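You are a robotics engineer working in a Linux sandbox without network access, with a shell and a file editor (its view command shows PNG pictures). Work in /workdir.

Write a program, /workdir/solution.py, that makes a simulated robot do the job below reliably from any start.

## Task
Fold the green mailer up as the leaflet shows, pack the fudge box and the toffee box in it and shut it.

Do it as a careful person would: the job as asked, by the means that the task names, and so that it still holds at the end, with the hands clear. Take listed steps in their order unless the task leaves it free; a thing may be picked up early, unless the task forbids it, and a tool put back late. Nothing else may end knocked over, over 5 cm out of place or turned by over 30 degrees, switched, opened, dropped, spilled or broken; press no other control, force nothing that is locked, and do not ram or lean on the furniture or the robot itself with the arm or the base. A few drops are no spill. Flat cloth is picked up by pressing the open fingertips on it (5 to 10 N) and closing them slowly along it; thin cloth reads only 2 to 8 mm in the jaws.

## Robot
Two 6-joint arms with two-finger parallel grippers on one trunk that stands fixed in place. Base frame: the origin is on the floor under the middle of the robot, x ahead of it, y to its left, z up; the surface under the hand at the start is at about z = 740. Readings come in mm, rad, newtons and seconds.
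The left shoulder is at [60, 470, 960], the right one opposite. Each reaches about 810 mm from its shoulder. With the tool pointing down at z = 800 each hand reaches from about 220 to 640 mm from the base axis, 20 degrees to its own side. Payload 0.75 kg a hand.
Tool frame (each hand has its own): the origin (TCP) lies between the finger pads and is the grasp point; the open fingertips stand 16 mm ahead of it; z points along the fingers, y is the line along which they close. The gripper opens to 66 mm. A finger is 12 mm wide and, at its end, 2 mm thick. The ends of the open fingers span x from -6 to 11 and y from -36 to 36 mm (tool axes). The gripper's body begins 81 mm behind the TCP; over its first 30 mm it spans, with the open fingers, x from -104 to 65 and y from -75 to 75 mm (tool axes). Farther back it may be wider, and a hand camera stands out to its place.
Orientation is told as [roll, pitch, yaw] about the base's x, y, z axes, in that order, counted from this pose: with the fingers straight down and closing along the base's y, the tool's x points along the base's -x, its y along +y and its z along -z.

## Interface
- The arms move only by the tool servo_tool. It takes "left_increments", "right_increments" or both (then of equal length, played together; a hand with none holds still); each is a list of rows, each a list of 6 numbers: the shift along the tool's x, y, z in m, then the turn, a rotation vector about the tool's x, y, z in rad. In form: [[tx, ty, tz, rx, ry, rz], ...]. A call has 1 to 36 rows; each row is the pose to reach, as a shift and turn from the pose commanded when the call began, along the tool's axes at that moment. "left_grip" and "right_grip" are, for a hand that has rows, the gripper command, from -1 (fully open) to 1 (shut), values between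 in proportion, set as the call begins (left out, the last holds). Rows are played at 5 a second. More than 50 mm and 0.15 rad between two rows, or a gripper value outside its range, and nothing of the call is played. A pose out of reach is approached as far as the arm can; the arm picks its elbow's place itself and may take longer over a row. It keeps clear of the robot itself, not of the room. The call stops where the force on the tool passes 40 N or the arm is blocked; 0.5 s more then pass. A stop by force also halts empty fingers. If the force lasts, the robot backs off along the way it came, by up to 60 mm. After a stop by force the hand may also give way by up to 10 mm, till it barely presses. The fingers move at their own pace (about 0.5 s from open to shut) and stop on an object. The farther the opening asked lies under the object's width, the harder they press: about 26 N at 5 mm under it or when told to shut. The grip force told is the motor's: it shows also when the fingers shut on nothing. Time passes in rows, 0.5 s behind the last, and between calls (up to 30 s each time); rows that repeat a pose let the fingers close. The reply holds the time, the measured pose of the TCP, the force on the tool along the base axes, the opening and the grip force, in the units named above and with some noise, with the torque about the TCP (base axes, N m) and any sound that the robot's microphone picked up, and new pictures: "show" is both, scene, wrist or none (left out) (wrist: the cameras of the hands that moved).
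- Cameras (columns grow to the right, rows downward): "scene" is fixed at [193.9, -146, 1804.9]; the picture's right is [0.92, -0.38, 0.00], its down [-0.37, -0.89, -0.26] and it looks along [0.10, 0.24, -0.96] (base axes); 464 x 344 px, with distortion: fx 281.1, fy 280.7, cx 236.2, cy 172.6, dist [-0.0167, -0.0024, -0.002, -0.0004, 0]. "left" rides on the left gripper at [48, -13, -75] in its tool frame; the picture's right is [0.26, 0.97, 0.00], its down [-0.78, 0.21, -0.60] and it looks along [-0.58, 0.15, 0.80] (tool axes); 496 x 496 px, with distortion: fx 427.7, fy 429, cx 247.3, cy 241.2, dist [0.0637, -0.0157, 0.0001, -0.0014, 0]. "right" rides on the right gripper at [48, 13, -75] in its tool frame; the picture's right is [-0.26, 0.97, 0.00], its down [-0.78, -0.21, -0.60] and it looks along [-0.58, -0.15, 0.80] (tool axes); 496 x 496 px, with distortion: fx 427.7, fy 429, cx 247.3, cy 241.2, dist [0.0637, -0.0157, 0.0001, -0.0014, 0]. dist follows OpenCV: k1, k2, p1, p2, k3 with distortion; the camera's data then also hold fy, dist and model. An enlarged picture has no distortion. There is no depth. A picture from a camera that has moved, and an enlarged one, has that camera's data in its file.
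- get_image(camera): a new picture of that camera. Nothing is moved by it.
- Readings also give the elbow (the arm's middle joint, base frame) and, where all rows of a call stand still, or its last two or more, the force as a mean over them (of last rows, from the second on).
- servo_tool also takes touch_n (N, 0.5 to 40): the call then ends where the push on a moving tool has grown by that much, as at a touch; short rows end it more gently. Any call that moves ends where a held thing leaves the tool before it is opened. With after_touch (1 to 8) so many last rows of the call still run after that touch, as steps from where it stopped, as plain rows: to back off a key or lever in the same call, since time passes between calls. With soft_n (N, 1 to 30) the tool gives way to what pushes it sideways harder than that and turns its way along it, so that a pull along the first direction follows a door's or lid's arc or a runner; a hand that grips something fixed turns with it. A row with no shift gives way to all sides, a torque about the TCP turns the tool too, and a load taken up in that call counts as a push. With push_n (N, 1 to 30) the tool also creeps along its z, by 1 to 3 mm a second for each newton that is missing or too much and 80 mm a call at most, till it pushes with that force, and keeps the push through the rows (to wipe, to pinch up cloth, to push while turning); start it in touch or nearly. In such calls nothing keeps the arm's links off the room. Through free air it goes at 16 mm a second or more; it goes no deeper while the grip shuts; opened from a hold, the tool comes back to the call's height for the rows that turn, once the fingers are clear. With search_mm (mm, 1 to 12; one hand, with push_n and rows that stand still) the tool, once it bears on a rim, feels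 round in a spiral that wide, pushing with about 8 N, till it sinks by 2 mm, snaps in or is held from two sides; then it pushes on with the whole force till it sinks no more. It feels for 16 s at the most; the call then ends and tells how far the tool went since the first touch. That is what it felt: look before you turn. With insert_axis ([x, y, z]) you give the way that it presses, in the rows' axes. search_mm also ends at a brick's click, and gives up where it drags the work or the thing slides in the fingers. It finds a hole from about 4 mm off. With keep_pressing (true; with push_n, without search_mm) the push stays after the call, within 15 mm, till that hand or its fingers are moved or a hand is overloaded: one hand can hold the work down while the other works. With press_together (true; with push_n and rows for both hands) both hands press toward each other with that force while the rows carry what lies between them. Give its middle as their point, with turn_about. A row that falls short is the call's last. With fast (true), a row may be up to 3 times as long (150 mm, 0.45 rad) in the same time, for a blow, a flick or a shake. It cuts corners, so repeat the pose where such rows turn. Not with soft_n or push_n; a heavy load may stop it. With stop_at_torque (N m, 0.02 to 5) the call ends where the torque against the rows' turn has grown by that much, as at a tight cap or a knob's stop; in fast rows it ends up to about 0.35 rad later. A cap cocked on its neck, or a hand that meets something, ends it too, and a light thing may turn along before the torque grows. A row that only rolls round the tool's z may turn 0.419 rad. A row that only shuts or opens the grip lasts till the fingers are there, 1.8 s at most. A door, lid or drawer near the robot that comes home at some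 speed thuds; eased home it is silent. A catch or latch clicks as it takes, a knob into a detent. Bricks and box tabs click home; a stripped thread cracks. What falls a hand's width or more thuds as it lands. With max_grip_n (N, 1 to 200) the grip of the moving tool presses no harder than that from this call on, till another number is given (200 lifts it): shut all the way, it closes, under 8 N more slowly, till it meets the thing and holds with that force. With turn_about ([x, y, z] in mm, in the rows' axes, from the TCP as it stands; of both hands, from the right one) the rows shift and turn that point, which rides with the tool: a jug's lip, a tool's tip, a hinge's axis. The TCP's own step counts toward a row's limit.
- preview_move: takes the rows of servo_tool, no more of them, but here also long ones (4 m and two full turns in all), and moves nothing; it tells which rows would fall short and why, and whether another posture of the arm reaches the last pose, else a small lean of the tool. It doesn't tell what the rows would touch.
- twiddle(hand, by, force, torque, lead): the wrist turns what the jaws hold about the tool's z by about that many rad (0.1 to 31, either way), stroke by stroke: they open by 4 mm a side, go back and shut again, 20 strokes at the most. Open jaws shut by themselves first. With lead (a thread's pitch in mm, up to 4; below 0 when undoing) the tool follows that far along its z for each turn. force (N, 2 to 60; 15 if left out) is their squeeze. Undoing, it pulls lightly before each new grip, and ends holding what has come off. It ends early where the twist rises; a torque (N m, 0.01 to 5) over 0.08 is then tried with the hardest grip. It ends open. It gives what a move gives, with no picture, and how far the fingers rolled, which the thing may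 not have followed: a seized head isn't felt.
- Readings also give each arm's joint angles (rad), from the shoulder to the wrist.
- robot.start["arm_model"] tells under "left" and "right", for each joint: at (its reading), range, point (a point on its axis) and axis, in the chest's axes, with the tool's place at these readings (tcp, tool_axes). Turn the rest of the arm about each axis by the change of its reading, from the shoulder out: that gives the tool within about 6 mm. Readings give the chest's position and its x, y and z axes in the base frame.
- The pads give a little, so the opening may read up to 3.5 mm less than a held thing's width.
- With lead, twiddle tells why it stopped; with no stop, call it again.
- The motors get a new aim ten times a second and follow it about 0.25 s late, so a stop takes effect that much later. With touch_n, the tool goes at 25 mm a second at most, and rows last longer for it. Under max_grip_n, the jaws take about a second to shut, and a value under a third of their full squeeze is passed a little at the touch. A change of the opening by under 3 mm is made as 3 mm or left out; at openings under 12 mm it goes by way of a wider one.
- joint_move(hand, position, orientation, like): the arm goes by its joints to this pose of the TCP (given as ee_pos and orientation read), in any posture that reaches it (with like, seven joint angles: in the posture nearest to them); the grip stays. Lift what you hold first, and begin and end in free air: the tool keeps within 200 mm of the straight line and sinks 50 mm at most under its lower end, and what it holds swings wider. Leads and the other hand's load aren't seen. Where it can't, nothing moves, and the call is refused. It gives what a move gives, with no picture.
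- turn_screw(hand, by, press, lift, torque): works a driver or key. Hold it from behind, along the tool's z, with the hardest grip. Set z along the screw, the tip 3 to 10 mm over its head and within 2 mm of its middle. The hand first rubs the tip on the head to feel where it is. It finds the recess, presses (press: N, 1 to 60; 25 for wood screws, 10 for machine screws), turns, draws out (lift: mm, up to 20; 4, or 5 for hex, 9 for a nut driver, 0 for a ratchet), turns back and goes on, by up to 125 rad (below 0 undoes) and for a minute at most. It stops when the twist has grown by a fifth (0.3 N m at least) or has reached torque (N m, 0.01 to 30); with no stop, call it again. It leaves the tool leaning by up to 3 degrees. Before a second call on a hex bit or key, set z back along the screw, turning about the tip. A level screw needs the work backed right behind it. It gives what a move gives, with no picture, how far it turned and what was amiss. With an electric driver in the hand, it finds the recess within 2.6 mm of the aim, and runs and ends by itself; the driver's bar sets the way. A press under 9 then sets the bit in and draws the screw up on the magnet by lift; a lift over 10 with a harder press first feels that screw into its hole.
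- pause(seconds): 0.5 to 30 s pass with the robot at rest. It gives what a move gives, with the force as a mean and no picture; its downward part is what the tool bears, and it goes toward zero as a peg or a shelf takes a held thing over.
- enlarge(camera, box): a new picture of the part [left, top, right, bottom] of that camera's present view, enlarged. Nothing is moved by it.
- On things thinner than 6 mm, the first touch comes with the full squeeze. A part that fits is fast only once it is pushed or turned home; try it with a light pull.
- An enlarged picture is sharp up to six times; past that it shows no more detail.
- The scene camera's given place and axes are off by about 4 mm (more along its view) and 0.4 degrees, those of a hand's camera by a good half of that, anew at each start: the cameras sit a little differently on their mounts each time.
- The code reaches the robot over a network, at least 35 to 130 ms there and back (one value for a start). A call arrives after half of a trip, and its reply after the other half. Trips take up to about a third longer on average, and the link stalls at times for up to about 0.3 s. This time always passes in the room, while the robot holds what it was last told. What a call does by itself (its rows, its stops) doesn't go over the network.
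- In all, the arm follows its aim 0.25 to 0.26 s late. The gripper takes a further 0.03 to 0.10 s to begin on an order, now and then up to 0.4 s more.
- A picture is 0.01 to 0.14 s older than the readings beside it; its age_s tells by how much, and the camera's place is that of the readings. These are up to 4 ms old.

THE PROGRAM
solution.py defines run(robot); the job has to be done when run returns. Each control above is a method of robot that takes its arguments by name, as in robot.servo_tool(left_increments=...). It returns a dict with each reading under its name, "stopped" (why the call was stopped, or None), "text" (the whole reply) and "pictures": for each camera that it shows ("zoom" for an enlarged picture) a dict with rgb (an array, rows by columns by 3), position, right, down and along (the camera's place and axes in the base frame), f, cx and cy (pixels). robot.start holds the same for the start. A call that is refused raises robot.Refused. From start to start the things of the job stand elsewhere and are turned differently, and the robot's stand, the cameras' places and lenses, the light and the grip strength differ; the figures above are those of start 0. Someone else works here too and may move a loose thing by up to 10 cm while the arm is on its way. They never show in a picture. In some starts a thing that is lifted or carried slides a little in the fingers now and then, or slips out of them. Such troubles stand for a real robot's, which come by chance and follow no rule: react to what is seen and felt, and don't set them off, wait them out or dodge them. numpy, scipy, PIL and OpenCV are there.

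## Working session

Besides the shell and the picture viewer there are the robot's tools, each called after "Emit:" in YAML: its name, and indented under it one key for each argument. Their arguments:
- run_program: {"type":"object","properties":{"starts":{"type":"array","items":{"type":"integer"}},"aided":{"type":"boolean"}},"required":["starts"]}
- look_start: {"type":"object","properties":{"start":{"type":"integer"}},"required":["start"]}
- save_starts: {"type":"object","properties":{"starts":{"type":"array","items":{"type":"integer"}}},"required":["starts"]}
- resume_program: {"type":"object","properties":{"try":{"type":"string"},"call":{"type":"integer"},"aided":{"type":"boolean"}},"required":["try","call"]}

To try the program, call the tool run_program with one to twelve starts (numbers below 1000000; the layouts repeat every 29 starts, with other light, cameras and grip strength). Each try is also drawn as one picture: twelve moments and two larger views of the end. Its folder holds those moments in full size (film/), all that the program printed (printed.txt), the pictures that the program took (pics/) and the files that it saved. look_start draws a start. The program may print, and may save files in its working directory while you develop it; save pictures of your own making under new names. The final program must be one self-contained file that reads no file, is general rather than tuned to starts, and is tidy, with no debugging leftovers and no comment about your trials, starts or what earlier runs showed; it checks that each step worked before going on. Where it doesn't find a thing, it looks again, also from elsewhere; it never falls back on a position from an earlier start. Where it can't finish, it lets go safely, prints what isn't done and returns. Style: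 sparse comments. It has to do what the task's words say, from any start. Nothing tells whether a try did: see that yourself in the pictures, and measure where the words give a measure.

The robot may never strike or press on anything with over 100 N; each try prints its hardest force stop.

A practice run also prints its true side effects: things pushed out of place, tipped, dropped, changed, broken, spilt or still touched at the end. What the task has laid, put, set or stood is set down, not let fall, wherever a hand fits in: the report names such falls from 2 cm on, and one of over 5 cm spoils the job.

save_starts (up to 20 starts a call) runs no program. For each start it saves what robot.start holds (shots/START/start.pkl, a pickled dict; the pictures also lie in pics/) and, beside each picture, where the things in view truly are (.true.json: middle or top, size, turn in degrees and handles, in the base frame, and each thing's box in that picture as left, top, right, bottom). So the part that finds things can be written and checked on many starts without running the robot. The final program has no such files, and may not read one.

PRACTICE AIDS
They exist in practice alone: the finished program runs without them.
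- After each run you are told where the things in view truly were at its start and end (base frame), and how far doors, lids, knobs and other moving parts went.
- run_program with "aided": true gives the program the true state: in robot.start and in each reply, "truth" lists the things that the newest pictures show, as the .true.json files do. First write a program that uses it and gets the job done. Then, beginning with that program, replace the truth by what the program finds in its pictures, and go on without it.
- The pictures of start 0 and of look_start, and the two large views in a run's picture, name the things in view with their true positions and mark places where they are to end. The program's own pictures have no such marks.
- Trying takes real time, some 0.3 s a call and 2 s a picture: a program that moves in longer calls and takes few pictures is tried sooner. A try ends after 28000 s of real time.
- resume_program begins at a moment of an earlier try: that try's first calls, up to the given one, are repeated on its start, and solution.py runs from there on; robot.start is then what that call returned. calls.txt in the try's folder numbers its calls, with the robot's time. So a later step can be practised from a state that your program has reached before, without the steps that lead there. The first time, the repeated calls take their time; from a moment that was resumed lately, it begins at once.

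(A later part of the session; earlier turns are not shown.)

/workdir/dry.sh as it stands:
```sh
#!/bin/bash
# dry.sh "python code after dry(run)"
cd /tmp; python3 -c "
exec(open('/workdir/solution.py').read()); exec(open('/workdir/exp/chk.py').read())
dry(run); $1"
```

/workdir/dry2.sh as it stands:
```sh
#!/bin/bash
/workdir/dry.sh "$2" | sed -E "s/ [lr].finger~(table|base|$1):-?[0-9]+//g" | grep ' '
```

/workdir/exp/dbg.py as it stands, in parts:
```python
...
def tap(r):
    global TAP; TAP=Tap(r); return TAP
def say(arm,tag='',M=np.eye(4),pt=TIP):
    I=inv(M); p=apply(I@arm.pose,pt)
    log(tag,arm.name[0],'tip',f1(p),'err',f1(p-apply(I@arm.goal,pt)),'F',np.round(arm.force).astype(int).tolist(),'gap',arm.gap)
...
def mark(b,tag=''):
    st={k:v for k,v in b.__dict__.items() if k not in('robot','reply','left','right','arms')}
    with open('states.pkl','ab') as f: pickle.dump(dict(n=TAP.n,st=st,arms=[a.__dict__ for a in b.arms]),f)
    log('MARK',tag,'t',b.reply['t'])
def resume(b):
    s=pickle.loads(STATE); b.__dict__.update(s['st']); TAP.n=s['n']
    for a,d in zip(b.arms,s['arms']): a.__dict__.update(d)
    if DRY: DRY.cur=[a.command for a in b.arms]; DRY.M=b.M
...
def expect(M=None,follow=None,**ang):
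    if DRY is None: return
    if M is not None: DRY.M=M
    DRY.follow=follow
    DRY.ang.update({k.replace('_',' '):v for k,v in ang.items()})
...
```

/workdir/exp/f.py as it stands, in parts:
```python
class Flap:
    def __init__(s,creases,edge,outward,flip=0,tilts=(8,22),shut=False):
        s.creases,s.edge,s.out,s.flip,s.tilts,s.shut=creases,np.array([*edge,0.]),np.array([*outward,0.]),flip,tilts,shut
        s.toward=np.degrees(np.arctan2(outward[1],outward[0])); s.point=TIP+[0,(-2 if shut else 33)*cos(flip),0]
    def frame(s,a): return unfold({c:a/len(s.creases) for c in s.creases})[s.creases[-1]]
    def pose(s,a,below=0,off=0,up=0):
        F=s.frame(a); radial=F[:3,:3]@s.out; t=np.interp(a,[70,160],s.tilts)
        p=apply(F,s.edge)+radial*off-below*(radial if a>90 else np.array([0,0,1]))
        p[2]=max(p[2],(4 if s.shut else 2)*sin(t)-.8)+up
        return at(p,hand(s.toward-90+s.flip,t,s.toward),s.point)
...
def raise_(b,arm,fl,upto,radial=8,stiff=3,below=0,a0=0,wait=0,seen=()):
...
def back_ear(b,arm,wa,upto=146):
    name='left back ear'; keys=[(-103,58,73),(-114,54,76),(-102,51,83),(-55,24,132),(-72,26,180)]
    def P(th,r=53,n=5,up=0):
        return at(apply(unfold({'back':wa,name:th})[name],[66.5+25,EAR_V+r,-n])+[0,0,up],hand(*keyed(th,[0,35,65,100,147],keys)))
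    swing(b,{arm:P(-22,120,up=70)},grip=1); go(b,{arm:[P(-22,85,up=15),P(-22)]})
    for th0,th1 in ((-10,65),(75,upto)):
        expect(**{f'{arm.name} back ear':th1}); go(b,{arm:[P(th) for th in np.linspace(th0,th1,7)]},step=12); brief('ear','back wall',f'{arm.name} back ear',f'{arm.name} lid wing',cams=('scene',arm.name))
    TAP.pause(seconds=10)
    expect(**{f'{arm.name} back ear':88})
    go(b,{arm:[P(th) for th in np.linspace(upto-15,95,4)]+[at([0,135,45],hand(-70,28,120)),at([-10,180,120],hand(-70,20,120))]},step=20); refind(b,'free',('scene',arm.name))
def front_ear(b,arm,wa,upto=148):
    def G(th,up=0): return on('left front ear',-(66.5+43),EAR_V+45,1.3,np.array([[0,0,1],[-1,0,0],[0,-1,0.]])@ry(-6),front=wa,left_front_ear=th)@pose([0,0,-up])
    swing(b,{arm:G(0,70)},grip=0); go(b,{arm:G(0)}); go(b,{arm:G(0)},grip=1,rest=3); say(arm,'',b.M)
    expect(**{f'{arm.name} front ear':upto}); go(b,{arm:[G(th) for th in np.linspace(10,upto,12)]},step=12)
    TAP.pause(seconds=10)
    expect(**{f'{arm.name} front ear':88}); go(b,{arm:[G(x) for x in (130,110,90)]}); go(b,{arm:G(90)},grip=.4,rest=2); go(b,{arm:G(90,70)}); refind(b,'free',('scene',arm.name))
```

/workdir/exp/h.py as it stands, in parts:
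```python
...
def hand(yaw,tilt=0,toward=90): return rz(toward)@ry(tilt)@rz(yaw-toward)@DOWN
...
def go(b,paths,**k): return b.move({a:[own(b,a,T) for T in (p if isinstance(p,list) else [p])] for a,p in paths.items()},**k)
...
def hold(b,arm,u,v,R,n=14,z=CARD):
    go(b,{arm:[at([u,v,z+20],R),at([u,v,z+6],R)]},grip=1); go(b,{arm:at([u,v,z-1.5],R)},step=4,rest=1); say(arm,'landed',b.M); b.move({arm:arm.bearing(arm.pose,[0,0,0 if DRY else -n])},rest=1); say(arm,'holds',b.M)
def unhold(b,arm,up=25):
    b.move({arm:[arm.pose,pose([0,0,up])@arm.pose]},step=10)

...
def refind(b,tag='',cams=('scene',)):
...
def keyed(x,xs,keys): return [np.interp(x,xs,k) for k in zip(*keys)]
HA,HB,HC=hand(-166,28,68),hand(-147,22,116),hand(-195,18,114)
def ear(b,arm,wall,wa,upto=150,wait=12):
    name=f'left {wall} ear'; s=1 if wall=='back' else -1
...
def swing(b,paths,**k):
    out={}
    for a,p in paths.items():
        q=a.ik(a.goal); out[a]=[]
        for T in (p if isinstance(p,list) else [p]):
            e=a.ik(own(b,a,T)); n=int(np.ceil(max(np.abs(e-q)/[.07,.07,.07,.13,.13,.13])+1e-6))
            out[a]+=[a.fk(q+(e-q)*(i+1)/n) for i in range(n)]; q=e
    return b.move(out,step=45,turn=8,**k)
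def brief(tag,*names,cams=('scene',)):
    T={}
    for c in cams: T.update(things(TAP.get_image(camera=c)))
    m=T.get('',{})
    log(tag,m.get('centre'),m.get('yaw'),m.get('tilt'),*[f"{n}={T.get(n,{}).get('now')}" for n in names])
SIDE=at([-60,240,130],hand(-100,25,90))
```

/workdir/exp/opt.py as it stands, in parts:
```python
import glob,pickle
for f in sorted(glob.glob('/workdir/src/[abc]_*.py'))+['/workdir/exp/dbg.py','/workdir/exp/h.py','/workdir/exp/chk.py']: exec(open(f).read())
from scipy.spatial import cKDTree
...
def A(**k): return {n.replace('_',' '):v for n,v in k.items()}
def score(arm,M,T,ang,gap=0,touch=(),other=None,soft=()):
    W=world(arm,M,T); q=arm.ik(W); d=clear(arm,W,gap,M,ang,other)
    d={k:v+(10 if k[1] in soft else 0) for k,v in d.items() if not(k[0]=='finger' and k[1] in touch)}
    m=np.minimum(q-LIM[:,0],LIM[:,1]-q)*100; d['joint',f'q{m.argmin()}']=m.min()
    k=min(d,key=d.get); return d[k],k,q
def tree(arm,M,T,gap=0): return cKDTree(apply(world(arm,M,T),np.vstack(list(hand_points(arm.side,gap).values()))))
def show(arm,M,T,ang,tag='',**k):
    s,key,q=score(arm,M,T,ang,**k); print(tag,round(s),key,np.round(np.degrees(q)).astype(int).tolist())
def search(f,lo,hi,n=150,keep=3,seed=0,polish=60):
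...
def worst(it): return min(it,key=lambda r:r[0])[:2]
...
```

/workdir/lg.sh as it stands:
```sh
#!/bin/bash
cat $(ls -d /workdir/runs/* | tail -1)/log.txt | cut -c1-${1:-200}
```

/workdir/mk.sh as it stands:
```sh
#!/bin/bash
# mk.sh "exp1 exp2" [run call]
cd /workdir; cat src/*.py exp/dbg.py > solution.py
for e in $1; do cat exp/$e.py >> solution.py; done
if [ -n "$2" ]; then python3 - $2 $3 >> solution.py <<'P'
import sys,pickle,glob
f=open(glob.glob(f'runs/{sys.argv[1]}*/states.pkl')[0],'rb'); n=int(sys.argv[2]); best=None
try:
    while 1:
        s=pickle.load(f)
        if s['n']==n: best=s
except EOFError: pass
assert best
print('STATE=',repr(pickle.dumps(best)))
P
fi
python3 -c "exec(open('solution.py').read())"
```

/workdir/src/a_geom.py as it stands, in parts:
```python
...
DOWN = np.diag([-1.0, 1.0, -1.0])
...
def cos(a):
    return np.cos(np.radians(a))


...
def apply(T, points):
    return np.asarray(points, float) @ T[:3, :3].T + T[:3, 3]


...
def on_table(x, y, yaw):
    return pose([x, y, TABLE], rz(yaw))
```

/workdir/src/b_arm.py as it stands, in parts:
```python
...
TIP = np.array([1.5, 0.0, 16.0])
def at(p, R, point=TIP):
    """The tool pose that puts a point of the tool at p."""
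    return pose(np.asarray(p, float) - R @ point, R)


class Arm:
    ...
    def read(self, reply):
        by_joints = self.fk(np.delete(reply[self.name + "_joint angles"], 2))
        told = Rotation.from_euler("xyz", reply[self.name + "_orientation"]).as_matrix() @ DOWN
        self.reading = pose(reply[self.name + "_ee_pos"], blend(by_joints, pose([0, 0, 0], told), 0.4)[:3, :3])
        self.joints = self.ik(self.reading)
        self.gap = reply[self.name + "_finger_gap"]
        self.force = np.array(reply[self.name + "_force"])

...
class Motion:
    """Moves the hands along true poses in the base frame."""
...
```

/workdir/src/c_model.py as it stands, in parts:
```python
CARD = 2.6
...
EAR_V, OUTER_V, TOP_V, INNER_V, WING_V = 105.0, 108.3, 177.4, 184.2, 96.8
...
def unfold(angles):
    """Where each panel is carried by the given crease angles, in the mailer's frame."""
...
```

```bash
cd /workdir && ls runs/032_start16 runs/032_start16/film; cat runs/032_start16/log.txt | cut -c1-220 | tail -30
```

```text
runs/032_start16:
calls.txt
film
film.png
log.txt
pics
printed.txt
solution.py
states.pkl

runs/032_start16/film:
00_129s.png
01_159s.png
02_179s.png
03_181s.png
04_186s.png
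05_190s.png
06_205s.png
07_227s.png
08_235s.png
09_239s.png
10_242s.png
11_257s.png
#101 landed r tip [1.4, -35.5, 2.7] err [1.4, 0.5, 1.6] F [-6, -6, 5] gap 0.0
#102 holds r tip [1.7, -35.6, 2.4] err [10.3, 13.1, 23.6] F [7, 9, 20] gap 0.0
#108 0 [ 3.2 -6.8 -5.1] [403.0, 8.0, 741.0] -92.0 0 front wall=84.4 left front ear=-0.2
#110 10 [ 2.9 -7.9 -4.2] [403.0, 8.0, 741.0] -92.0 0 front wall=85.0 left front ear=8.7
#112 20 [ 2.8 -6.3 -5.7] [403.0, 8.0, 741.0] -92.0 0 front wall=85.3 left front ear=17.7
#114 35 [-5.2  4.5  3.7] [403.0, 8.0, 741.0] -92.0 0 front wall=85.4 left front ear=36.5
#116 55 [-6.8  4.9  2.9] [403.0, 8.0, 741.0] -92.0 0 front wall=85.4 left front ear=56.5
#118 80 [-7.6  4.8  2.5] [403.0, 7.0, 741.0] -92.0 0 front wall=85.4 left front ear=83.1
#120 110 [-7.   7.5  2.3] [403.0, 7.0, 741.0] -92.0 0 front wall=81.5 left front ear=112.1
#122 130 [-7.   7.1  1.7] [403.0, 7.0, 741.0] -92.0 0 front wall=79.7 left front ear=129.9
#124 146 [-8.5  7.9  1.5] [403.0, 7.0, 741.0] -92.0 0 front wall=78.1 left front ear=145.3
#127 free ([403.0, 7.0, 741.0], -2.0, 0) F 78 B 80 lid 2 tk - |L fe 87 be -1 w 0,0,0 wg 10 |R fe - be -1 w 0,0,- wg 0
#127    M [403.2, 7.5] -2.1
#133 landed l tip [0.4, 34.5, 3.2] err [0.4, -1.5, 2.1] F [-6, 7, 4] gap 0.0
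#134 holds l tip [0.3, 34.9, 2.8] err [11.0, -11.5, 22.8] F [7, -10, 16] gap 0.0
#136  r tip [-70.3, -150.9, 43.7] err [0.7, -0.9, -0.4] F [-6, -10, 4] gap 1.8
#138 10 [-6.4 -6.8  4.6] 1.8 [404.0, 8.0, 741.0] -92.0 0 front wall=84.1 right front ear=None
#140 20 [-5.9 -8.6  3.9] 1.8 [404.0, 8.0, 741.0] -92.0 0 front wall=84.0 right front ear=None
#142 35 [-6.4 -7.2  2.7] 1.8 [404.0, 8.0, 741.0] -92.0 0 front wall=84.1 right front ear=None
#144 55 [-4.1 -4.4  0.9] 1.9 [404.0, 8.0, 741.0] -92.0 0 front wall=84.0 right front ear=None
#146 80 [-2.3 -4.8  1.4] 1.9 [403.0, 8.0, 741.0] -92.0 0 front wall=83.6 right front ear=None
#148 110 [-1.7 -3.4 -0.2] 1.9 [403.0, 8.0, 741.0] -92.0 0 front wall=83.1 right front ear=None
#150 130 [-3.4 -3.9  1.2] 1.9 [403.0, 8.0, 741.0] -92.0 0 front wall=82.3 right front ear=None
#152 146 [-5.9 -7.4  3.4] 1.9 [402.0, 7.0, 741.0] -92.0 0 front wall=82.4 right front ear=None
#157 free ([402.0, 7.0, 741.0], -2.0, 0) F 84 B 80 lid 2 tk - |L fe 87 be -1 w 0,0,- wg 10 |R fe - be -1 w 0,0,0 wg 0
#157    M [401.5, 7.2] -1.8
#157 MARK  t 256.8
```

View /workdir/start0/pics/000_scene.png

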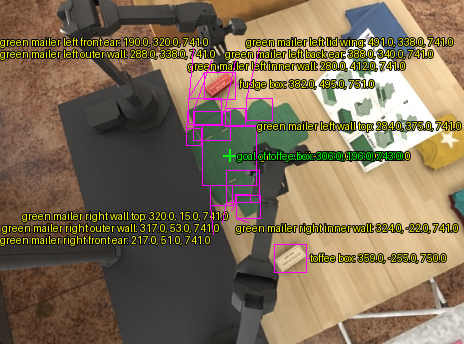

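```bash
cd /workdir && ./mk.sh "h f x14" 031 97 && ./dry2.sh '[LR](back|front) ear' | cut -c1-220
```

```text
1 r.rail~lid:7 r.big~front:11 r.finger~Router:1 r.cam~Rback ear:1 r.cam~Rwing:0
2 r.cam~Rwing:5
13 l.big~hand:2 l.body~hand:4
17 l.big~hand:3
32 l LIMIT q5
42 r.big~hand:1 r.body~hand:4
46 r.big~hand:2
time 106.19999999999996 calls 58
```

View /workdir/runs/032_start16/film/11_257s.png

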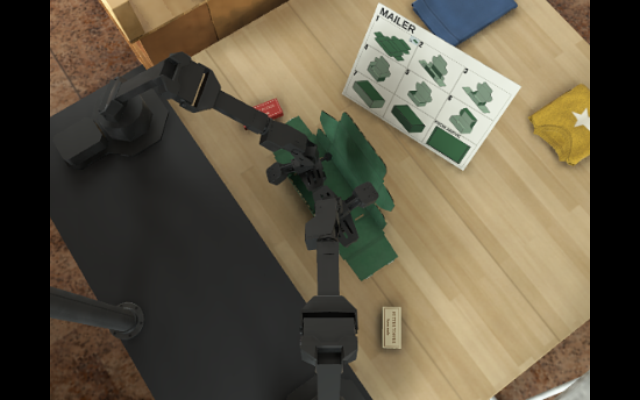

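```bash
cd /workdir && cat > /tmp/s1.py <<'E'
exec(open('/workdir/exp/opt.py').read())
M=on_table(405,0,0)
def P(th,key,r=53,n=5): return at(apply(unfold({'back':82,'left back ear':th})['left back ear'],[66.5+25,EAR_V+r,-n]),hand(*key))
def f(x):
    hk=at([x[0],x[1],CARD],hand(*x[2:5])); t=tree(R,M,hk); out=[]
    base=A(back=82,front=84,right_back_ear=86,right_front_ear=86,left_wing=10,right_wing=0)
    for th,key in ((146,x[5:8]),(123,(x[5:8]+np.array([-55,24,132]))/2),(100,(-55,24,132))):
        out.append(score(L,M,P(th,key),dict(base,**{'left back ear':th}),touch=('left back ear','base'),other=t))
    out.append(score(R,M,hk,base,touch=('base','table')))
    return worst(out)
search(f,[-25,20,-230,5,60,-110,10,130],[25,60,-150,30,160,-30,35,220],n=80,keep=3,polish=90)
E
time python3 /tmp/s1.py
```

```text
[3, 56, -172, 12, 131, -78, 27, 145] 7.9 ('rail', 'left wing')
[0, 45, -200, 12, 123, -59, 25, 166] 7.9 ('rail', 'left wing')
[-13, 54, -171, 20, 141, -68, 20, 194] 5.8 ('finger', 'front')
real	0m10.166s
user	0m10.280s
sys	0m0.080s
```

```bash
cd /workdir && python3 - <<'E'
import re
s=open('exp/f.py').read()
s=s.replace("(-55,24,132),(-72,26,180)]","(-55,24,132),(-62,25,160)]")
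open('exp/f.py','w').write(s)
s=open('exp/h.py').read()
s=s.replace("hand(-195,18,114)\n","hand(-185,14,123)\n",1)
open('exp/h.py','w').write(s)
E
cat > exp/x14.py <<'E'
def run(robot):
    b=Motion(tap(robot)); L,R=b.arms; resume(b); expect(back=81,front=84)
    unhold(b,R); go(b,{R:at([0,50,50],HC)}); swing(b,{L:[at([-80,240,130],hand(90,10)),SIDE]})
    for A_,H in ((L,R),(R,L)):
        if H is L: swing(b,{H:[at([-30,200,140],hand(-150,14,123)),at([0,55,120],HC)]})
        hold(b,H,0,47,HC,16)
        back_ear(b,A_,81)
        front_ear(b,A_,84)
        if H is R: unhold(b,H,90); swing(b,{H:[at([-30,200,130],hand(-150,14,123)),SIDE]})
        mark(b)
E
./mk.sh "h f x14" 031 97 && ./dry2.sh '[LR](back|front) ear' | cut -c1-220
```

```text
1 r.rail~lid:7 r.big~front:11 r.finger~Router:1 r.cam~Rback ear:1 r.cam~Rwing:0
2 r.cam~Rwing:6
13 l.big~hand:11
41 r.big~hand:7
time 99.29999999999997 calls 57
```

Emit:
resume_program:
  try: "031_start16"
  call: 97
  aided: true

```text
start 16: the program ran to its end; ended at 300 s after 57 calls; force stops 0; side effects: xmas box is still touched; picture: runs/033_start16/film.png
truly, at the start (base frame, mm): green mailer middle [292.0, -4.0, 741.0], turned -86.0 degrees; fudge box middle [381.0, 320.0, 751.0], turned -11.0 degrees; green mailer inside top [296.0, -3.0, 743.0], turned -86.0 degrees; toffee box middle [325.0, -384.0, 750.0], turned -127.0 degrees; green mailer left outer wall middle [283.0, 139.0, 741.0], turned to 0.0 degrees (shut 90.0, open 0.0); green mailer left back ear middle [383.0, 137.0, 741.0], turned to 0.0 degrees (shut 90.0, open 0.0); green mailer left wall top middle [280.0, 177.0, 741.0], turned to 0.0 degrees (shut 90.0, open 0.0); green mailer left inner wall middle [278.0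, 214.0, 741.0], turned to 0.0 degrees (shut 90.0, open 0.0); green mailer left front ear middle [184.0, 125.0, 741.0], turned to -0.0 degrees (shut 90.0, open 0.0); green mailer back wall middle [392.0, 3.0, 741.0], turned to -0.0 degrees (shut 90.0, open 0.0); green mailer left lid wing middle [485.0, 131.0, 741.0], turned to 0.0 degrees (shut 90.0, open 0.0); green mailer right wall top middle [303.0, -184.0, 741.0], turned to 0.0 degrees (shut 90.0, open 0.0); green mailer right outer wall middle [300.0, -146.0, 741.0], turned to 0.0 degrees (shut 90.0, open 0.0); green mailer right inner wall middle [305.0, -221.0, 741.0], turned to 0.0 degrees (shut 90.0, open 0.0); green mailer right back ear middle [399.0, -132.0, 741.0], turned to 0.0 degrees (shut 90.0, open 0.0); green mailer right front ear middle [200.0, -145.0, 741.0], turned to -0.0 degrees (shut 90.0, open 0.0)
truly, at the end (base frame, mm): green mailer middle [402.0, 5.0, 741.0], turned -92.0 degrees; fudge box middle [381.0, 320.0, 751.0], turned -11.0 degrees; green mailer inside top [406.0, 5.0, 743.0], turned -92.0 degrees; toffee box middle [325.0, -384.0, 750.0], turned -127.0 degrees; green mailer left front ear middle [364.0, 112.0, 778.0], turned to 88.2 degrees (shut 90.0, open 0.0); green mailer left back ear middle [451.0, 111.0, 781.0], turned to 86.2 degrees (shut 90.0, open 0.0); green mailer front wall middle [331.0, 7.0, 776.0], turned to 83.4 degrees (shut 90.0, open 0.0); green mailer back wall middle [477.0, 3.0, 775.0], turned to 74.7 degrees (shut 90.0, open 0.0); green mailer right front ear middle [358.0, -100.0, 778.0], turned to 87.2 degrees (shut 90.0, open 0.0); green mailer left outer wall middle [406.0, 148.0, 742.0], turned to 0.0 degrees (shut 90.0, open 0.0); green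 mailer right back ear middle [445.0, -104.0, 781.0], turned to 83.7 degrees (shut 90.0, open 0.0); green mailer left wall top middle [407.0, 186.0, 742.0], turned to 0.0 degrees (shut 90.0, open 0.0); green mailer right lid wing middle [498.0, -120.0, 872.0], turned to 0.1 degrees (shut 90.0, open 0.0); green mailer right outer wall middle [397.0, -138.0, 742.0], turned to 0.0 degrees (shut 90.0, open 0.0); green mailer right wall top middle [396.0, -175.0, 742.0], turned to 0.0 degrees (shut 90.0, open 0.0); green mailer lid middle [501.0, 3.0, 871.0], turned to 2.3 degrees (shut 90.0, open 0.0)
truly, parts that move: green mailer left outer wall turns from 90 (shut) to 0 (open) degrees: 0 at the start, 0 to 0 on the way, 0 at the end; green mailer left back ear turns from 90 (shut) to 0 (open) degrees: 0 at the start, -1.1 to 145.2 on the way, 86.2 at the end; green mailer left wall top turns from 90 (shut) to 0 (open) degrees: 0 at the start, 0 to 0 on the way, 0 at the end; green mailer left inner wall turns from 90 (shut) to 0 (open) degrees: 0 at the start, 0 to 0 on the way, -0 at the end; green mailer left front ear turns from 90 (shut) to 0 (open) degrees: -0 at the start, -0.6 to 148.3 on the way, 88.2 at the end; green mailer back wall turns from 90 (shut) to 0 (open) degrees: -0 at the start, -0 to 86.6 on the way, 74.7 at the end; green mailer left lid wing turns from 90 (shut) to 0 (open) degrees: 0 at the start, 0 to 10.5 on the way, 10.5 at the end; green mailer right wall top turns from 90 (shut) to 0 (open) degrees: 0 at the start, 0 to 0 on the way, 0 at the end
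```

```bash
cd /workdir; ./lg.sh 200 | grep -v landed
```

```text
#104 holds r tip [0.8, -47.1, 2.1] err [9.6, 12.5, 22.7] F [-2, -3, 18] gap 0.0
#109 ear [403.0, 7.0, 741.0] -92.0 0 back wall=86.6 left back ear=65.5 left lid wing=10.4
#112 ear [403.0, 7.0, 741.0] -92.0 0 back wall=74.5 left back ear=143.8 left lid wing=10.4
#116 free ([403.0, 7.0, 741.0], -2.0, 0) F 84 B 74 lid 2 tk - |L fe -1 be 86 w 0,0,0 wg 10 |R fe - be -1 w 0,0,0 wg -
#116    M [402.5, 7.0] -1.8
#119  l tip [-70.5, 148.9, 44.7] err [0.5, -1.1, 0.6] F [-5, 8, 2] gap 1.8
#126 free ([403.0, 7.0, 741.0], -2.0, 0) F 85 B 74 lid 2 tk - |L fe 88 be 86 w 0,0,- wg 10 |R fe - be -1 w 0,0,0 wg -
#126    M [402.8, 6.5] -2.1
#128 MARK  t 233.4
#132 holds l tip [1.6, 47.1, 2.8] err [10.6, -11.5, 22.0] F [2, -3, 16] gap 0.0
#137 ear [403.0, 7.0, 741.0] -92.0 0 back wall=81.4 right back ear=58.8 right lid wing=0.1
#140 ear [403.0, 7.0, 741.0] -92.0 0 back wall=74.7 right back ear=139.8 right lid wing=0.1
#144 free ([403.0, 7.0, 741.0], -2.0, 0) F 85 B 75 lid 2 tk - |L fe 88 be 86 w 0,0,- wg - |R fe -1 be 84 w 0,0,0 wg 0
#144    M [403.5, 6.5] -1.9
#147  r tip [-71.1, -151.8, 44.2] err [-0.1, -1.8, 0.1] F [-6, -8, 2] gap 1.8
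#154 free ([402.0, 5.0, 741.0], -2.0, 0) F 83 B 75 lid 2 tk - |L fe 88 be 86 w 0,0,- wg - |R fe 87 be 84 w 0,0,- wg 0
#154    M [401.5, 5.2] -1.8
#154 MARK  t 299.6
```

```bash
cd /workdir
cat > exp/x15.py <<'E'
def run(robot):
    b=Motion(tap(robot)); L,R=b.arms; resume(b); expect(back=75,front=84,left_back_ear=86,left_front_ear=87,right_back_ear=85,right_front_ear=87)
    A_=R; n=A_.name; seen=[f'{n} outer wall',f'{n} wall top',f'{n} inner wall']
    swing(b,{A_:[at([-30,190,130],hand(-180,10,90)),at([0,230,60],hand(-180,8,90))]},grip=-1)
    fl=Flap(['left top','left inner'],(0,250.5),(0,1),180)
    raise_(b,A_,fl,38,8,3,seen=seen); refind(b,'free',('scene',n)); mark(b)
    raise_(b,A_,fl,90,5,3,below=8,seen=seen); refind(b,'free',('scene',n)); mark(b)
    fl=Flap(['left top','left inner'],(0,250.5),(0,1),180,tilts=(30,25),shut=True)
    raise_(b,A_,fl,165,2,3,below=10,a0=35,wait=10,seen=seen); refind(b,'free',('scene',n)); mark(b)
E
./mk.sh "h f x15" 033 154 && ./dry2.sh '[LR](inner|top)' | cut -c1-220
```

```text
22 r JUMP r LIMIT q5
27 r JUMP r LIMIT q5
30 r LIMIT q5
34 r JUMP r LIMIT q5
time 37.49999999999999 calls 36
```

```bash
cd /workdir && cat > /tmp/s1.py <<'E'
exec(open('/workdir/exp/opt.py').read()); exec(open('/workdir/exp/f.py').read())
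M=on_table(405,0,0); t=tree(R,M,at([0,47,CARD],HC))
base=A(back=78,front=84,right_back_ear=86,right_front_ear=86,left_back_ear=86,left_front_ear=86,left_wing=10,right_wing=10)
for yaw in (-180,-150,-120,-90,-45,0,45,90):
    for a,tl in ((35,30),(90,28),(165,20)):
        F=unfold({'left top':a/2,'left inner':a/2})['left inner']; p=apply(F,[0,240,-1])
        show(L,M,at(p,hand(yaw,tl,90)),dict(base,**{'left top':a/2,'left inner':a/2}),f'{yaw} {a}',touch=('left inner','left outer','left top','table'),other=t)
print()
for yaw in (-180,0):
  for p,tl,o in (((0,175,50),55,54),((0,140,55),35,72),((0,112,55),15,90),((0,112,25),0,90)):
    show(L,M,at(p,hand(yaw,tl,90),TIP+[0,33*cos(yaw),0]),dict(base,**{'left outer':o,'left top':46,'left inner':46}),f'{yaw} {p}',gap=66,touch=('left inner','left outer','left top','table'),other=t)
E
python3 /tmp/s1.py
```

```text
-180 35 33 ('joint', 'q5') [21, 27, 117, 51, 37, 159]
-180 90 3 ('joint', 'q5') [28, 25, 111, 42, 38, 176]
-180 165 12 ('finger', 'left back ear') [38, 35, 99, 26, 37, -162]
-150 35 12 ('joint', 'q5') [21, 27, 116, 51, 37, -171]
-150 90 37 ('joint', 'q4') [28, 25, 111, 42, 38, -154]
-150 165 8 ('finger', 'left front ear') [38, 35, 99, 26, 37, -132]
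-120 35 34 ('joint', 'q4') [21, 27, 116, 51, 37, -141]
-120 90 37 ('joint', 'q4') [28, 25, 111, 42, 38, -124]
-120 165 7 ('rail', 'left wing') [38, 35, 98, 26, 37, -101]
-90 35 34 ('joint', 'q4') [21, 27, 116, 51, 37, -111]
-90 90 37 ('joint', 'q4') [28, 25, 110, 42, 38, -94]
-90 165 5 ('rail', 'left wing') [38, 35, 98, 26, 37, -71]
-45 35 35 ('joint', 'q4') [21, 27, 116, 51, 37, -66]
-45 90 24 ('big', 'left wing') [28, 25, 110, 42, 38, -49]
-45 165 0 ('big', 'left wing') [38, 35, 98, 26, 37, -26]
0 35 35 ('joint', 'q4') [21, 27, 116, 51, 37, -21]
0 90 37 ('joint', 'q4') [28, 25, 110, 42, 38, -4]
0 165 0 ('big', 'left wing') [38, 35, 98, 26, 37, 18]
45 35 35 ('joint', 'q4') [21, 27, 116, 51, 37, 24]
45 90 37 ('joint', 'q4') [28, 25, 110, 42, 38, 41]
45 165 10 ('finger', 'left front ear') [38, 35, 98, 26, 37, 63]
90 35 34 ('joint', 'q4') [21, 27, 116, 51, 37, 69]
90 90 37 ('joint', 'q4') [28, 25, 111, 42, 38, 86]
90 165 5 ('rail', 'left wing') [38, 35, 99, 27, 37, 108]

-180 (0, 175, 50) 49 ('finger', 'left back ear') [22, 30, 116, 85, 50, 133]
-180 (0, 140, 55) 5 ('joint', 'q5') [34, 29, 104, 51, 37, 175]
-180 (0, 112, 55) 4 ('finger', 'left front ear') [44, 36, 86, 14, 49, -144]
-180 (0, 112, 25) 1 ('finger', 'left back ear') [49, 46, 73, 0, 61, -131]
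0 (0, 175, 50) 49 ('finger', 'left back ear') [22, 30, 115, 84, 50, -47]
0 (0, 140, 55) 4 ('big', 'left wing') [34, 29, 104, 51, 38, -5]
0 (0, 112, 55) 0 ('big', 'lid') [44, 36, 85, 14, 49, 35]
0 (0, 112, 25) 0 ('big', 'lid') [48, 46, 72, 0, 62, 48]
```

```bash
cd /workdir && python3 - <<'E'
s=open('exp/f.py').read()
s=s.replace("s.point=TIP+[0,(-2 if shut else 33)*cos(flip),0]","s.point=TIP+([0,0,0] if shut else [0,33*cos(flip),0])")
open('exp/f.py','w').write(s)
E
cat > exp/x15.py <<'E'
def run(robot):
    b=Motion(tap(robot)); L,R=b.arms; resume(b); expect(back=75,front=84,left_back_ear=86,left_front_ear=87,right_back_ear=85,right_front_ear=87)
    A_=R; n=A_.name; seen=[f'{n} outer wall',f'{n} wall top',f'{n} inner wall']
    swing(b,{A_:[at([-30,190,130],hand(-180,10,90)),at([0,230,60],hand(-180,8,90))]},grip=-1)
    fl=Flap(['left top','left inner'],(0,250.5),(0,1),180)
    raise_(b,A_,fl,38,8,3,seen=seen); refind(b,'free',('scene',n)); mark(b)
    raise_(b,A_,fl,90,5,3,below=8,seen=seen); refind(b,'free',('scene',n)); mark(b)
    fl=Flap(['left top','left inner'],(0,250.5),(0,1),-140,tilts=(28,24),shut=True)
    raise_(b,A_,fl,165,2,3,below=10,a0=35,wait=10,seen=seen); refind(b,'free',('scene',n)); mark(b)
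E
./mk.sh "h f x15" 033 154 && ./dry2.sh '[LR](inner|top)' | cut -c1-220
```

```text
time 37.89999999999999 calls 36
```

Emit:
resume_program:
  try: "033_start16"
  call: 154
  aided: true

```text
start 16: the program ran to its end; ended at 351 s after 36 calls; force stops 0; side effects: xmas box is still touched; picture: runs/034_start16/film.png
truly, at the start (base frame, mm): green mailer middle [292.0, -4.0, 741.0], turned -86.0 degrees; fudge box middle [381.0, 320.0, 751.0], turned -11.0 degrees; green mailer inside top [296.0, -3.0, 743.0], turned -86.0 degrees; toffee box middle [325.0, -384.0, 750.0], turned -127.0 degrees; green mailer left outer wall middle [283.0, 139.0, 741.0], turned to 0.0 degrees (shut 90.0, open 0.0); green mailer left back ear middle [383.0, 137.0, 741.0], turned to 0.0 degrees (shut 90.0, open 0.0); green mailer left wall top middle [280.0, 177.0, 741.0], turned to 0.0 degrees (shut 90.0, open 0.0); green mailer left inner wall middle [278.0, 214.0, 741.0], turned to 0.0 degrees (shut 90.0, open 0.0); green mailer left front ear middle [184.0, 125.0, 741.0], turned to -0.0 degrees (shut 90.0, open 0.0); green mailer back wall middle [392.0, 3.0, 741.0], turned to -0.0 degrees (shut 90.0, open 0.0); green mailer left lid wing middle [485.0, 131.0, 741.0], turned to 0.0 degrees (shut 90.0, open 0.0); green mailer right wall top middle [303.0, -184.0, 741.0], turned to 0.0 degrees (shut 90.0, open 0.0); green mailer right outer wall middle [300.0, -146.0, 741.0], turned to 0.0 degrees (shut 90.0, open 0.0); green mailer right inner wall middle [305.0, -221.0, 741.0], turned to 0.0 degrees (shut 90.0, open 0.0); green mailer right back ear middle [399.0, -132.0, 741.0], turned to 0.0 degrees (shut 90.0, open 0.0); green mailer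 right front ear middle [200.0, -145.0, 741.0], turned to -0.0 degrees (shut 90.0, open 0.0)
truly, at the end (base frame, mm): green mailer middle [403.0, 7.0, 741.0], turned -91.0 degrees; fudge box middle [381.0, 320.0, 751.0], turned -11.0 degrees; green mailer inside top [407.0, 7.0, 743.0], turned -91.0 degrees; toffee box middle [325.0, -384.0, 750.0], turned -127.0 degrees; green mailer left front ear middle [364.0, 114.0, 778.0], turned to 88.2 degrees (shut 90.0, open 0.0); green mailer left back ear middle [451.0, 113.0, 781.0], turned to 86.1 degrees (shut 90.0, open 0.0); green mailer front wall middle [332.0, 8.0, 776.0], turned to 83.4 degrees (shut 90.0, open 0.0); green mailer right inner wall middle [400.0, -172.0, 778.0], turned to 73.6 degrees (shut 90.0, open 0.0); green mailer back wall middle [478.0, 6.0, 775.0], turned to 74.7 degrees (shut 90.0, open 0.0); green mailer left outer wall middle [405.0, 150.0, 742.0], turned to 0.0 degrees (shut 90.0, open 0.0); green mailer right wall top middle [400.0, -173.0, 743.0], turned to 23.1 degrees (shut 90.0, open 0.0); green mailer left wall top middle [406.0, 188.0, 742.0], turned to 0.0 degrees (shut 90.0, open 0.0); green mailer right outer wall middle [400.0, -136.0, 741.0], turned to -0.0 degrees (shut 90.0, open 0.0); green mailer right front ear middle [361.0, -99.0, 778.0], turned to 87.2 degrees (shut 90.0, open 0.0); green mailer right back ear middle [447.0, -102.0, 781.0], turned to 83.7 degrees (shut 90.0, open 0.0); green mailer right lid wing middle [500.0, -118.0, 872.0], turned to 0.1 degrees (shut 90.0, open 0.0)
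truly, parts that move: green mailer left outer wall turns from 90 (shut) to 0 (open) degrees: 0 at the start, 0 to 0 on the way, 0 at the end; green mailer left back ear turns from 90 (shut) to 0 (open) degrees: 0 at the start, -1.1 to 145.2 on the way, 86.1 at the end; green mailer left wall top turns from 90 (shut) to 0 (open) degrees: 0 at the start, 0 to 0 on the way, 0 at the end; green mailer left inner wall turns from 90 (shut) to 0 (open) degrees: 0 at the start, 0 to 0 on the way, -0 at the end; green mailer left front ear turns from 90 (shut) to 0 (open) degrees: -0 at the start, -0.6 to 148.3 on the way, 88.2 at the end; green mailer back wall turns from 90 (shut) to 0 (open) degrees: -0 at the start, -0 to 86.6 on the way, 74.7 at the end; green mailer left lid wing turns from 90 (shut) to 0 (open) degrees: 0 at the start, 0 to 10.5 on the way, 10.5 at the end; green mailer right wall top turns from 90 (shut) to 0 (open) degrees: 0 at the start, 0 to 50.5 on the way, 23.1 at the end
```

```bash
cd /workdir && ./lg.sh 200
```

```text
#159 arc38 r tip [0.3, -168.6, 54.0] err [3.4, -5.5, -0.4] F [0, -8, -4] gap 66.0
#161  [402.0, 6.0, 741.0] -91.0 0 right outer wall=1.8 right wall top=19.5 right inner wall=15.0
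#164 free ([402.0, 6.0, 741.0], -1.0, 0) F 83 B 75 lid 2 tk - |L fe 88 be 86 w 0,0,- wg - |R fe 87 be 84 w 0,3,-1 wg -
#164    M [401.8, 6.0] -1.6
#164 MARK  t 314.5
#167 arc46 r tip [0.1, -164.9, 53.3] err [2.5, -6.1, -0.2] F [-2, -7, -4] gap 66.0
#169  [402.0, 6.0, 741.0] -91.0 0 right outer wall=-0.0 right wall top=24.5 right inner wall=18.2
#170 arc90 r tip [-1.9, -119.1, 72.1] err [2.1, -3.7, -2.4] F [-6, -8, 4] gap 65.8
#172  [402.0, 6.0, 741.0] -91.0 0 right outer wall=12.1 right wall top=50.5 right inner wall=17.9
#175 free ([402.0, 6.0, 741.0], -1.0, 0) F 83 B 75 lid - tk - |L fe 88 be 86 w 0,0,- wg - |R fe 87 be 84 w 0,21,5 wg 0
#175    M [402.5, 6.2] -1.3
#175 MARK  t 324.6
#178 arc80 r tip [1.6, -188.5, 72.5] err [4.0, 3.0, 11.5] F [-10, -8, 17] gap 0.0
#180  [403.0, 7.0, 741.0] -91.0 0 right outer wall=-0.0 right wall top=43.4 right inner wall=37.7
#181 arc130 r tip [-2.6, -143.6, 49.8] err [1.4, -0.6, 1.4] F [-6, -5, 3] gap 0.0
#183  [403.0, 7.0, 741.0] -91.0 0 right outer wall=-0.0 right wall top=44.8 right inner wall=86.8
#184 arc165 r tip [-2.2, -124.6, 19.3] err [2.4, 0.9, 1.8] F [-6, -6, 4] gap 0.0
#186  [403.0, 7.0, 741.0] -91.0 0 right outer wall=-0.0 right wall top=45.6 right inner wall=122.9
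#190 free ([403.0, 7.0, 741.0], -1.0, 0) F 83 B 75 lid - tk - |L fe 88 be 86 w 0,0,- wg - |R fe 87 be 84 w 0,23,74 wg 0
#190    M [402.5, 7.0] -0.8
#190 MARK  t 350.6
```

```bash
cd /workdir && cat >> exp/f.py <<'E'
def straddle(b,arm,a0,t0,u=-35,r=58,seen=()):
    def S(a,t,off=0): return at(apply(unfold({'left outer':a})['left outer'],[u,OUTER_V+r,-off]),hand(0,t,90),TIP+[0,33,0])
    n=arm.name; cams=('scene',n)
    def see(tag): say(arm,tag,b.M); brief('',*seen,'back wall','front wall',f'{n} front ear',f'{n} back ear',cams=cams)
    swing(b,{arm:pose([0,40,40])@S(a0,t0,10)},grip=-1); go(b,{arm:[pose([0,15,5])@S(a0,t0,8),S(a0,t0,4)]}); see('near')
    for s in (.5,1):
        expect(**{f'{n} outer':a0+(90-a0)*s}); go(b,{arm:[S(a0+(91-a0)*x,t0+(20-t0)*x) for x in np.linspace(s-.4,s,4)]},step=10); see(f's{s}')
    go(b,{arm:S(91,0)},step=10,turn=4); see('upright')
    G=[66,56,46,36,26,17,9]; Z=[0,45,34,26,20,16,15]
    for k in range(6):
        go(b,{arm:at([u,109.8-G[k+1]/2,Z[k+1]],DOWN)},grip=1-G[k]/33,step=6); see(f'g{G[k]}')
    go(b,{arm:at([u,105.3,15],DOWN)},grip=1,rest=4); see('pinch')
E
cat > exp/x16.py <<'E'
def run(robot):
    b=Motion(tap(robot)); L,R=b.arms; resume(b); expect(back=75,front=84,left_back_ear=86,left_front_ear=87,right_back_ear=85,right_front_ear=87,right_top=23,right_inner=74)
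    A_,H=R,L; n=A_.name; seen=[f'{n} outer wall',f'{n} wall top',f'{n} inner wall']
    HD=hand(-150,22,90)
    unhold(b,H,85); swing(b,{H:at([0,150,110],HD)}); hold(b,H,0,150,HD,16)
    swing(b,{A_:[at([0,150,130],hand(-180,8,90)),at([0,165,100],hand(-180,8,90))]},grip=-1)
    fl=Flap(['left outer'],(0,185),(0,1),180)
    raise_(b,A_,fl,46,8,4,seen=seen); refind(b,'free',('scene',n)); mark(b)
    go(b,{A_:[at([0,175,110],hand(-180,8,90)),at([0,215,110],hand(-140,28,90))]})
    fl=Flap(['left outer'],(0,176),(0,1),-140,tilts=(30,25),shut=True)
    raise_(b,A_,fl,93,2,4,below=6,a0=15,wait=10,seen=seen); refind(b,'free',('scene',n)); mark(b)
    straddle(b,A_,50,55,seen=seen); mark(b)
    go(b,{A_:at([-35,105.3,15],DOWN)},grip=.3,rest=2); go(b,{A_:at([-35,105.3,110],DOWN)}); refind(b,'free',('scene',n)); mark(b)
E
./mk.sh "h f x16" 034 190 && ./dry2.sh 'R(inner|top|outer)' | cut -c1-220
```

```text
1 l.rail~Lfront ear:4 l.big~front:11 l.cam~Lback ear:11
4 l.finger~Louter:0
5 l.finger~Louter:0
8 r.finger~Rfront ear:1 r.finger~Rback ear:0 r.cam~Rinner:9
9 r.finger~Rfront ear:2 r.finger~Rback ear:0 r.cam~Rinner:9
10 r.finger~Rfront ear:2 r.finger~Rback ear:0 r.cam~Rinner:6
13 r.finger~Rfront ear:1
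60 r.finger~Rfront ear:3
63 r.finger~Rfront ear:0
time 53.0 calls 69
```

```bash
cd /workdir && sed -i "s/fl=Flap(\['left outer'\],(0,185),(0,1),180)/fl=Flap(['left outer'],(0,185),(0,1),180,tilts=(20,20))/; s/raise_(b,A_,fl,46,8,4/raise_(b,A_,fl,31,8,4/; s/below=6,a0=15/below=7,a0=11/; s/at(\[0,165,100\],hand(-180,8,90))/at([0,165,100],hand(-180,20,90))/" exp/x16.py && ./mk.sh "h f x16" 034 190 && ./dry2.sh 'R(inner|top|outer)' | cut -c1-220
```

```text
1 l.rail~Lfront ear:4 l.big~front:11 l.cam~Lback ear:11
4 l.finger~Louter:0
5 l.finger~Louter:0
57 r.finger~Rfront ear:3
60 r.finger~Rfront ear:0
time 52.3 calls 66
```

Emit:
resume_program:
  try: "034_start16"
  call: 190
  aided: true

```text
start 16: the program ran to its end; ended at 422 s after 66 calls; force stops 0; side effects: xmas box left side is still touched; picture: runs/035_start16/film.png
truly, at the start (base frame, mm): green mailer middle [292.0, -4.0, 741.0], turned -86.0 degrees; fudge box middle [381.0, 320.0, 751.0], turned -11.0 degrees; green mailer inside top [296.0, -3.0, 743.0], turned -86.0 degrees; toffee box middle [325.0, -384.0, 750.0], turned -127.0 degrees; green mailer left outer wall middle [283.0, 139.0, 741.0], turned to 0.0 degrees (shut 90.0, open 0.0); green mailer left back ear middle [383.0, 137.0, 741.0], turned to 0.0 degrees (shut 90.0, open 0.0); green mailer left wall top middle [280.0, 177.0, 741.0], turned to 0.0 degrees (shut 90.0, open 0.0); green mailer left inner wall middle [278.0, 214.0, 741.0], turned to 0.0 degrees (shut 90.0, open 0.0); green mailer left front ear middle [184.0, 125.0, 741.0], turned to -0.0 degrees (shut 90.0, open 0.0); green mailer back wall middle [392.0, 3.0, 741.0], turned to -0.0 degrees (shut 90.0, open 0.0); green mailer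 left lid wing middle [485.0, 131.0, 741.0], turned to 0.0 degrees (shut 90.0, open 0.0); green mailer right wall top middle [303.0, -184.0, 741.0], turned to 0.0 degrees (shut 90.0, open 0.0); green mailer right outer wall middle [300.0, -146.0, 741.0], turned to 0.0 degrees (shut 90.0, open 0.0); green mailer right inner wall middle [305.0, -221.0, 741.0], turned to 0.0 degrees (shut 90.0, open 0.0); green mailer right back ear middle [399.0, -132.0, 741.0], turned to 0.0 degrees (shut 90.0, open 0.0); green mailer right front ear middle [200.0, -145.0, 741.0], turned to -0.0 degrees (shut 90.0, open 0.0)
truly, at the end (base frame, mm): green mailer middle [401.0, 2.0, 741.0], turned -90.0 degrees; fudge box middle [381.0, 320.0, 751.0], turned -11.0 degrees; green mailer inside top [405.0, 2.0, 743.0], turned -90.0 degrees; toffee box middle [325.0, -384.0, 750.0], turned -127.0 degrees; green mailer left outer wall middle [400.0, 145.0, 741.0], turned to -0.0 degrees (shut 90.0, open 0.0); green mailer left wall top middle [400.0, 183.0, 742.0], turned to 0.5 degrees (shut 90.0, open 0.0); green mailer right inner wall middle [401.0, -119.0, 820.0], turned to 74.6 degrees (shut 90.0, open 0.0); green mailer left front ear middle [360.0, 108.0, 778.0], turned to 88.0 degrees (shut 90.0, open 0.0); green mailer left inner wall middle [400.0, 220.0, 742.0], turned to -0.0 degrees (shut 90.0, open 0.0); green mailer left back ear middle [443.0, 109.0, 779.0], turned to 85.9 degrees (shut 90.0, open 0.0); green mailer right wall top middle [401.0, -148.0, 801.0], turned to 23.2 degrees (shut 90.0, open 0.0); green mailer right front ear middle [360.0, -105.0, 778.0], turned to 87.2 degrees (shut 90.0, open 0.0); green mailer right outer wall middle [401.0, -127.0, 769.0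], turned to 53.6 degrees (shut 90.0, open 0.0); green mailer right lid wing middle [489.0, -121.0, 875.0], turned to 0.1 degrees (shut 90.0, open 0.0); green mailer front wall middle [330.0, 2.0, 775.0], turned to 82.6 degrees (shut 90.0, open 0.0); green mailer left lid wing middle [483.0, 125.0, 876.0], turned to 10.6 degrees (shut 90.0, open 0.0)
truly, parts that move: green mailer left outer wall turns from 90 (shut) to 0 (open) degrees: 0 at the start, 0 to 1.4 on the way, -0 at the end; green mailer left back ear turns from 90 (shut) to 0 (open) degrees: 0 at the start, 0 to 86.2 on the way, 85.9 at the end; green mailer left wall top turns from 90 (shut) to 0 (open) degrees: 0 at the start, 0 to 0.5 on the way, 0.5 at the end; green mailer left inner wall turns from 90 (shut) to 0 (open) degrees: 0 at the start, 0 to 0 on the way, -0 at the end; green mailer left front ear turns from 90 (shut) to 0 (open) degrees: -0 at the start, -0 to 88.2 on the way, 88 at the end; green mailer back wall turns from 90 (shut) to 0 (open) degrees: -0 at the start, -0 to 79.9 on the way, 79.9 at the end; green mailer left lid wing turns from 90 (shut) to 0 (open) degrees: 0 at the start, 0 to 10.6 on the way, 10.6 at the end; green mailer right wall top turns from 90 (shut) to 0 (open) degrees: 0 at the start, 0 to 50.5 on the way, 23.2 at the end
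```

```bash
cd /workdir && ./lg.sh 220 | sed 's/right //g'
```

```text
#194 landed l tip [-0.1, 147.7, 4.2] err [-0.1, -2.3, 3.1] F [0, -1, 8] gap 0.0
#195 holds l tip [-0.1, 148.0, 3.8] err [10.4, -7.3, 15.7] F [8, -6, 15] gap 0.0
#200 arc31 r tip [-1.0, -108.5, 62.9] err [3.0, -5.7, -3.7] F [0, -6, -6] gap 66.0
#202  [403.0, 8.0, 744.0] -91.0 1 outer wall=25.8 wall top=23.5 inner wall=73.6
#205 free ([403.0, 8.0, 741.0], -1.0, 0) F 83 B - lid - tk - |L fe 88 be 86 w 0,-,0 wg 10 |R fe 87 be 84 w 7,23,74 wg 0
#205    M [402.5, 8.0] -0.8
#205 MARK  t 369.9
#209 arc54 r tip [3.7, -146.3, 55.1] err [5.5, -2.6, 4.0] F [1, -5, -2] gap 0.0
#211  [405.0, 10.0, 741.0] -90.0 0 outer wall=55.5 wall top=27.6 inner wall=73.6
#212 arc93 r tip [1.9, -103.8, 67.4] err [6.3, -2.7, 5.6] F [-7, -12, 10] gap 0.0
#214  [405.0, 10.0, 741.0] -90.0 0 outer wall=93.1 wall top=22.9 inner wall=73.6
#218 free ([405.0, 10.0, 741.0], 0.0, 0) F 83 B 75 lid - tk - |L fe 88 be 86 w 0,-,0 wg 10 |R fe 87 be - w 54,23,74 wg 0
#218    M [404.8, 10.0] 0.0
#218 MARK  t 394.3
#220 near r tip [-35.5, -129.2, 68.9] err [-0.5, 1.5, -0.4] F [-4, -4, 3] gap 65.5
#222  [405.0, 10.0, 741.0] -90.0 0 outer wall=53.6 wall top=23.4 inner wall=73.6 back wall=74.6 front wall=82.7 front ear=87.2 back ear=None
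#223 s0.5 r tip [-34.7, -103.8, 73.8] err [0.3, -1.0, -1.9] F [-6, -6, 3] gap 65.7
#225  [405.0, 10.0, 741.0] -90.0 0 outer wall=66.8 wall top=23.4 inner wall=73.6 back wall=74.6 front wall=82.7 front ear=87.2 back ear=None
#226 s1 r tip [-34.2, -79.2, 68.7] err [0.8, -1.6, -1.9] F [-7, -8, 1] gap 65.8
#228  [405.0, 10.0, 741.0] -90.0 0 outer wall=87.2 wall top=23.4 inner wall=73.6 back wall=74.6 front wall=82.6 front ear=89.1 back ear=None
#229 upr tip [-34.1, -76.7, 58.5] err [0.9, -1.1, -0.8] F [-7, -9, 1] gap 65.7
#231  [405.0, 10.0, 742.0] -90.0 0 outer wall=87.9 wall top=25.4 inner wall=83.6 back wall=74.6 front wall=82.6 front ear=89.2 back ear=None
#232 g66 r tip [-34.1, -80.0, 45.8] err [0.9, 1.8, 0.8] F [0, 4, 4] gap 65.8
#234  [405.0, 10.0, 741.0] -90.0 0 outer wall=88.9 wall top=19.1 inner wall=100.4 back wall=74.7 front wall=82.6 front ear=89.4 back ear=None
#235 g56 r tip [-34.1, -80.7, 41.1] err [0.9, 6.1, 7.1] F [2, 5, 11] gap 55.9
#237  [405.0, 10.0, 741.0] -90.0 0 outer wall=89.7 wall top=20.2 inner wall=104.7 back wall=75.1 front wall=82.6 front ear=89.6 back ear=None
#238 g46 r tip [-33.6, -82.7, 40.0] err [1.4, 9.1, 14.0] F [-3, 1, 16] gap 49.4
#240  [405.0, 10.0, 741.0] -90.0 0 outer wall=89.5 wall top=20.3 inner wall=108.4 back wall=75.8 front wall=82.6 front ear=89.5 back ear=None
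#241 g36 r tip [-33.6, -84.2, 39.0] err [1.4, 12.6, 19.0] F [1, 7, 26] gap 45.9
#243  [405.0, 10.0, 741.0] -90.0 0 outer wall=89.5 wall top=21.3 inner wall=110.3 back wall=76.2 front wall=82.6 front ear=89.5 back ear=None
#244 g26 r tip [-33.3, -87.1, 38.2] err [1.7, 14.2, 22.2] F [3, 12, 9] gap 39.9
#246  [405.0, 10.0, 741.0] -90.0 0 outer wall=89.5 wall top=25.1 inner wall=111.5 back wall=77.0 front wall=82.6 front ear=89.5 back ear=None
#247 g17 r tip [-33.0, -89.4, 37.7] err [2.0, 15.9, 22.7] F [1, 9, 25] gap 35.5
#249  [405.0, 10.0, 741.0] -90.0 0 outer wall=89.5 wall top=28.5 inner wall=112.2 back wall=77.8 front wall=82.6 front ear=89.5 back ear=None
#250 pinch r tip [-33.2, -92.5, 37.3] err [1.8, 12.8, 22.3] F [-6, -1, 21] gap 29.7
#252  [405.0, 10.0, 741.0] -90.0 0 outer wall=89.5 wall top=34.1 inner wall=113.7 back wall=78.9 front wall=82.6 front ear=89.5 back ear=None
#252 MARK  t 418.0
#254 >> stopped in row 4 (hand): the held thing left the tool; the commanded pose is now the measured one
#256 free ([401.0, 2.0, 741.0], 0.0, 0) F 83 B - lid - tk - |L fe 88 be 86 w 0,0,0 wg 11 |R fe 87 be - w 54,23,75 wg 0
#256    M [400.8, 2.0] 0.0
#256 MARK  t 421.8
```

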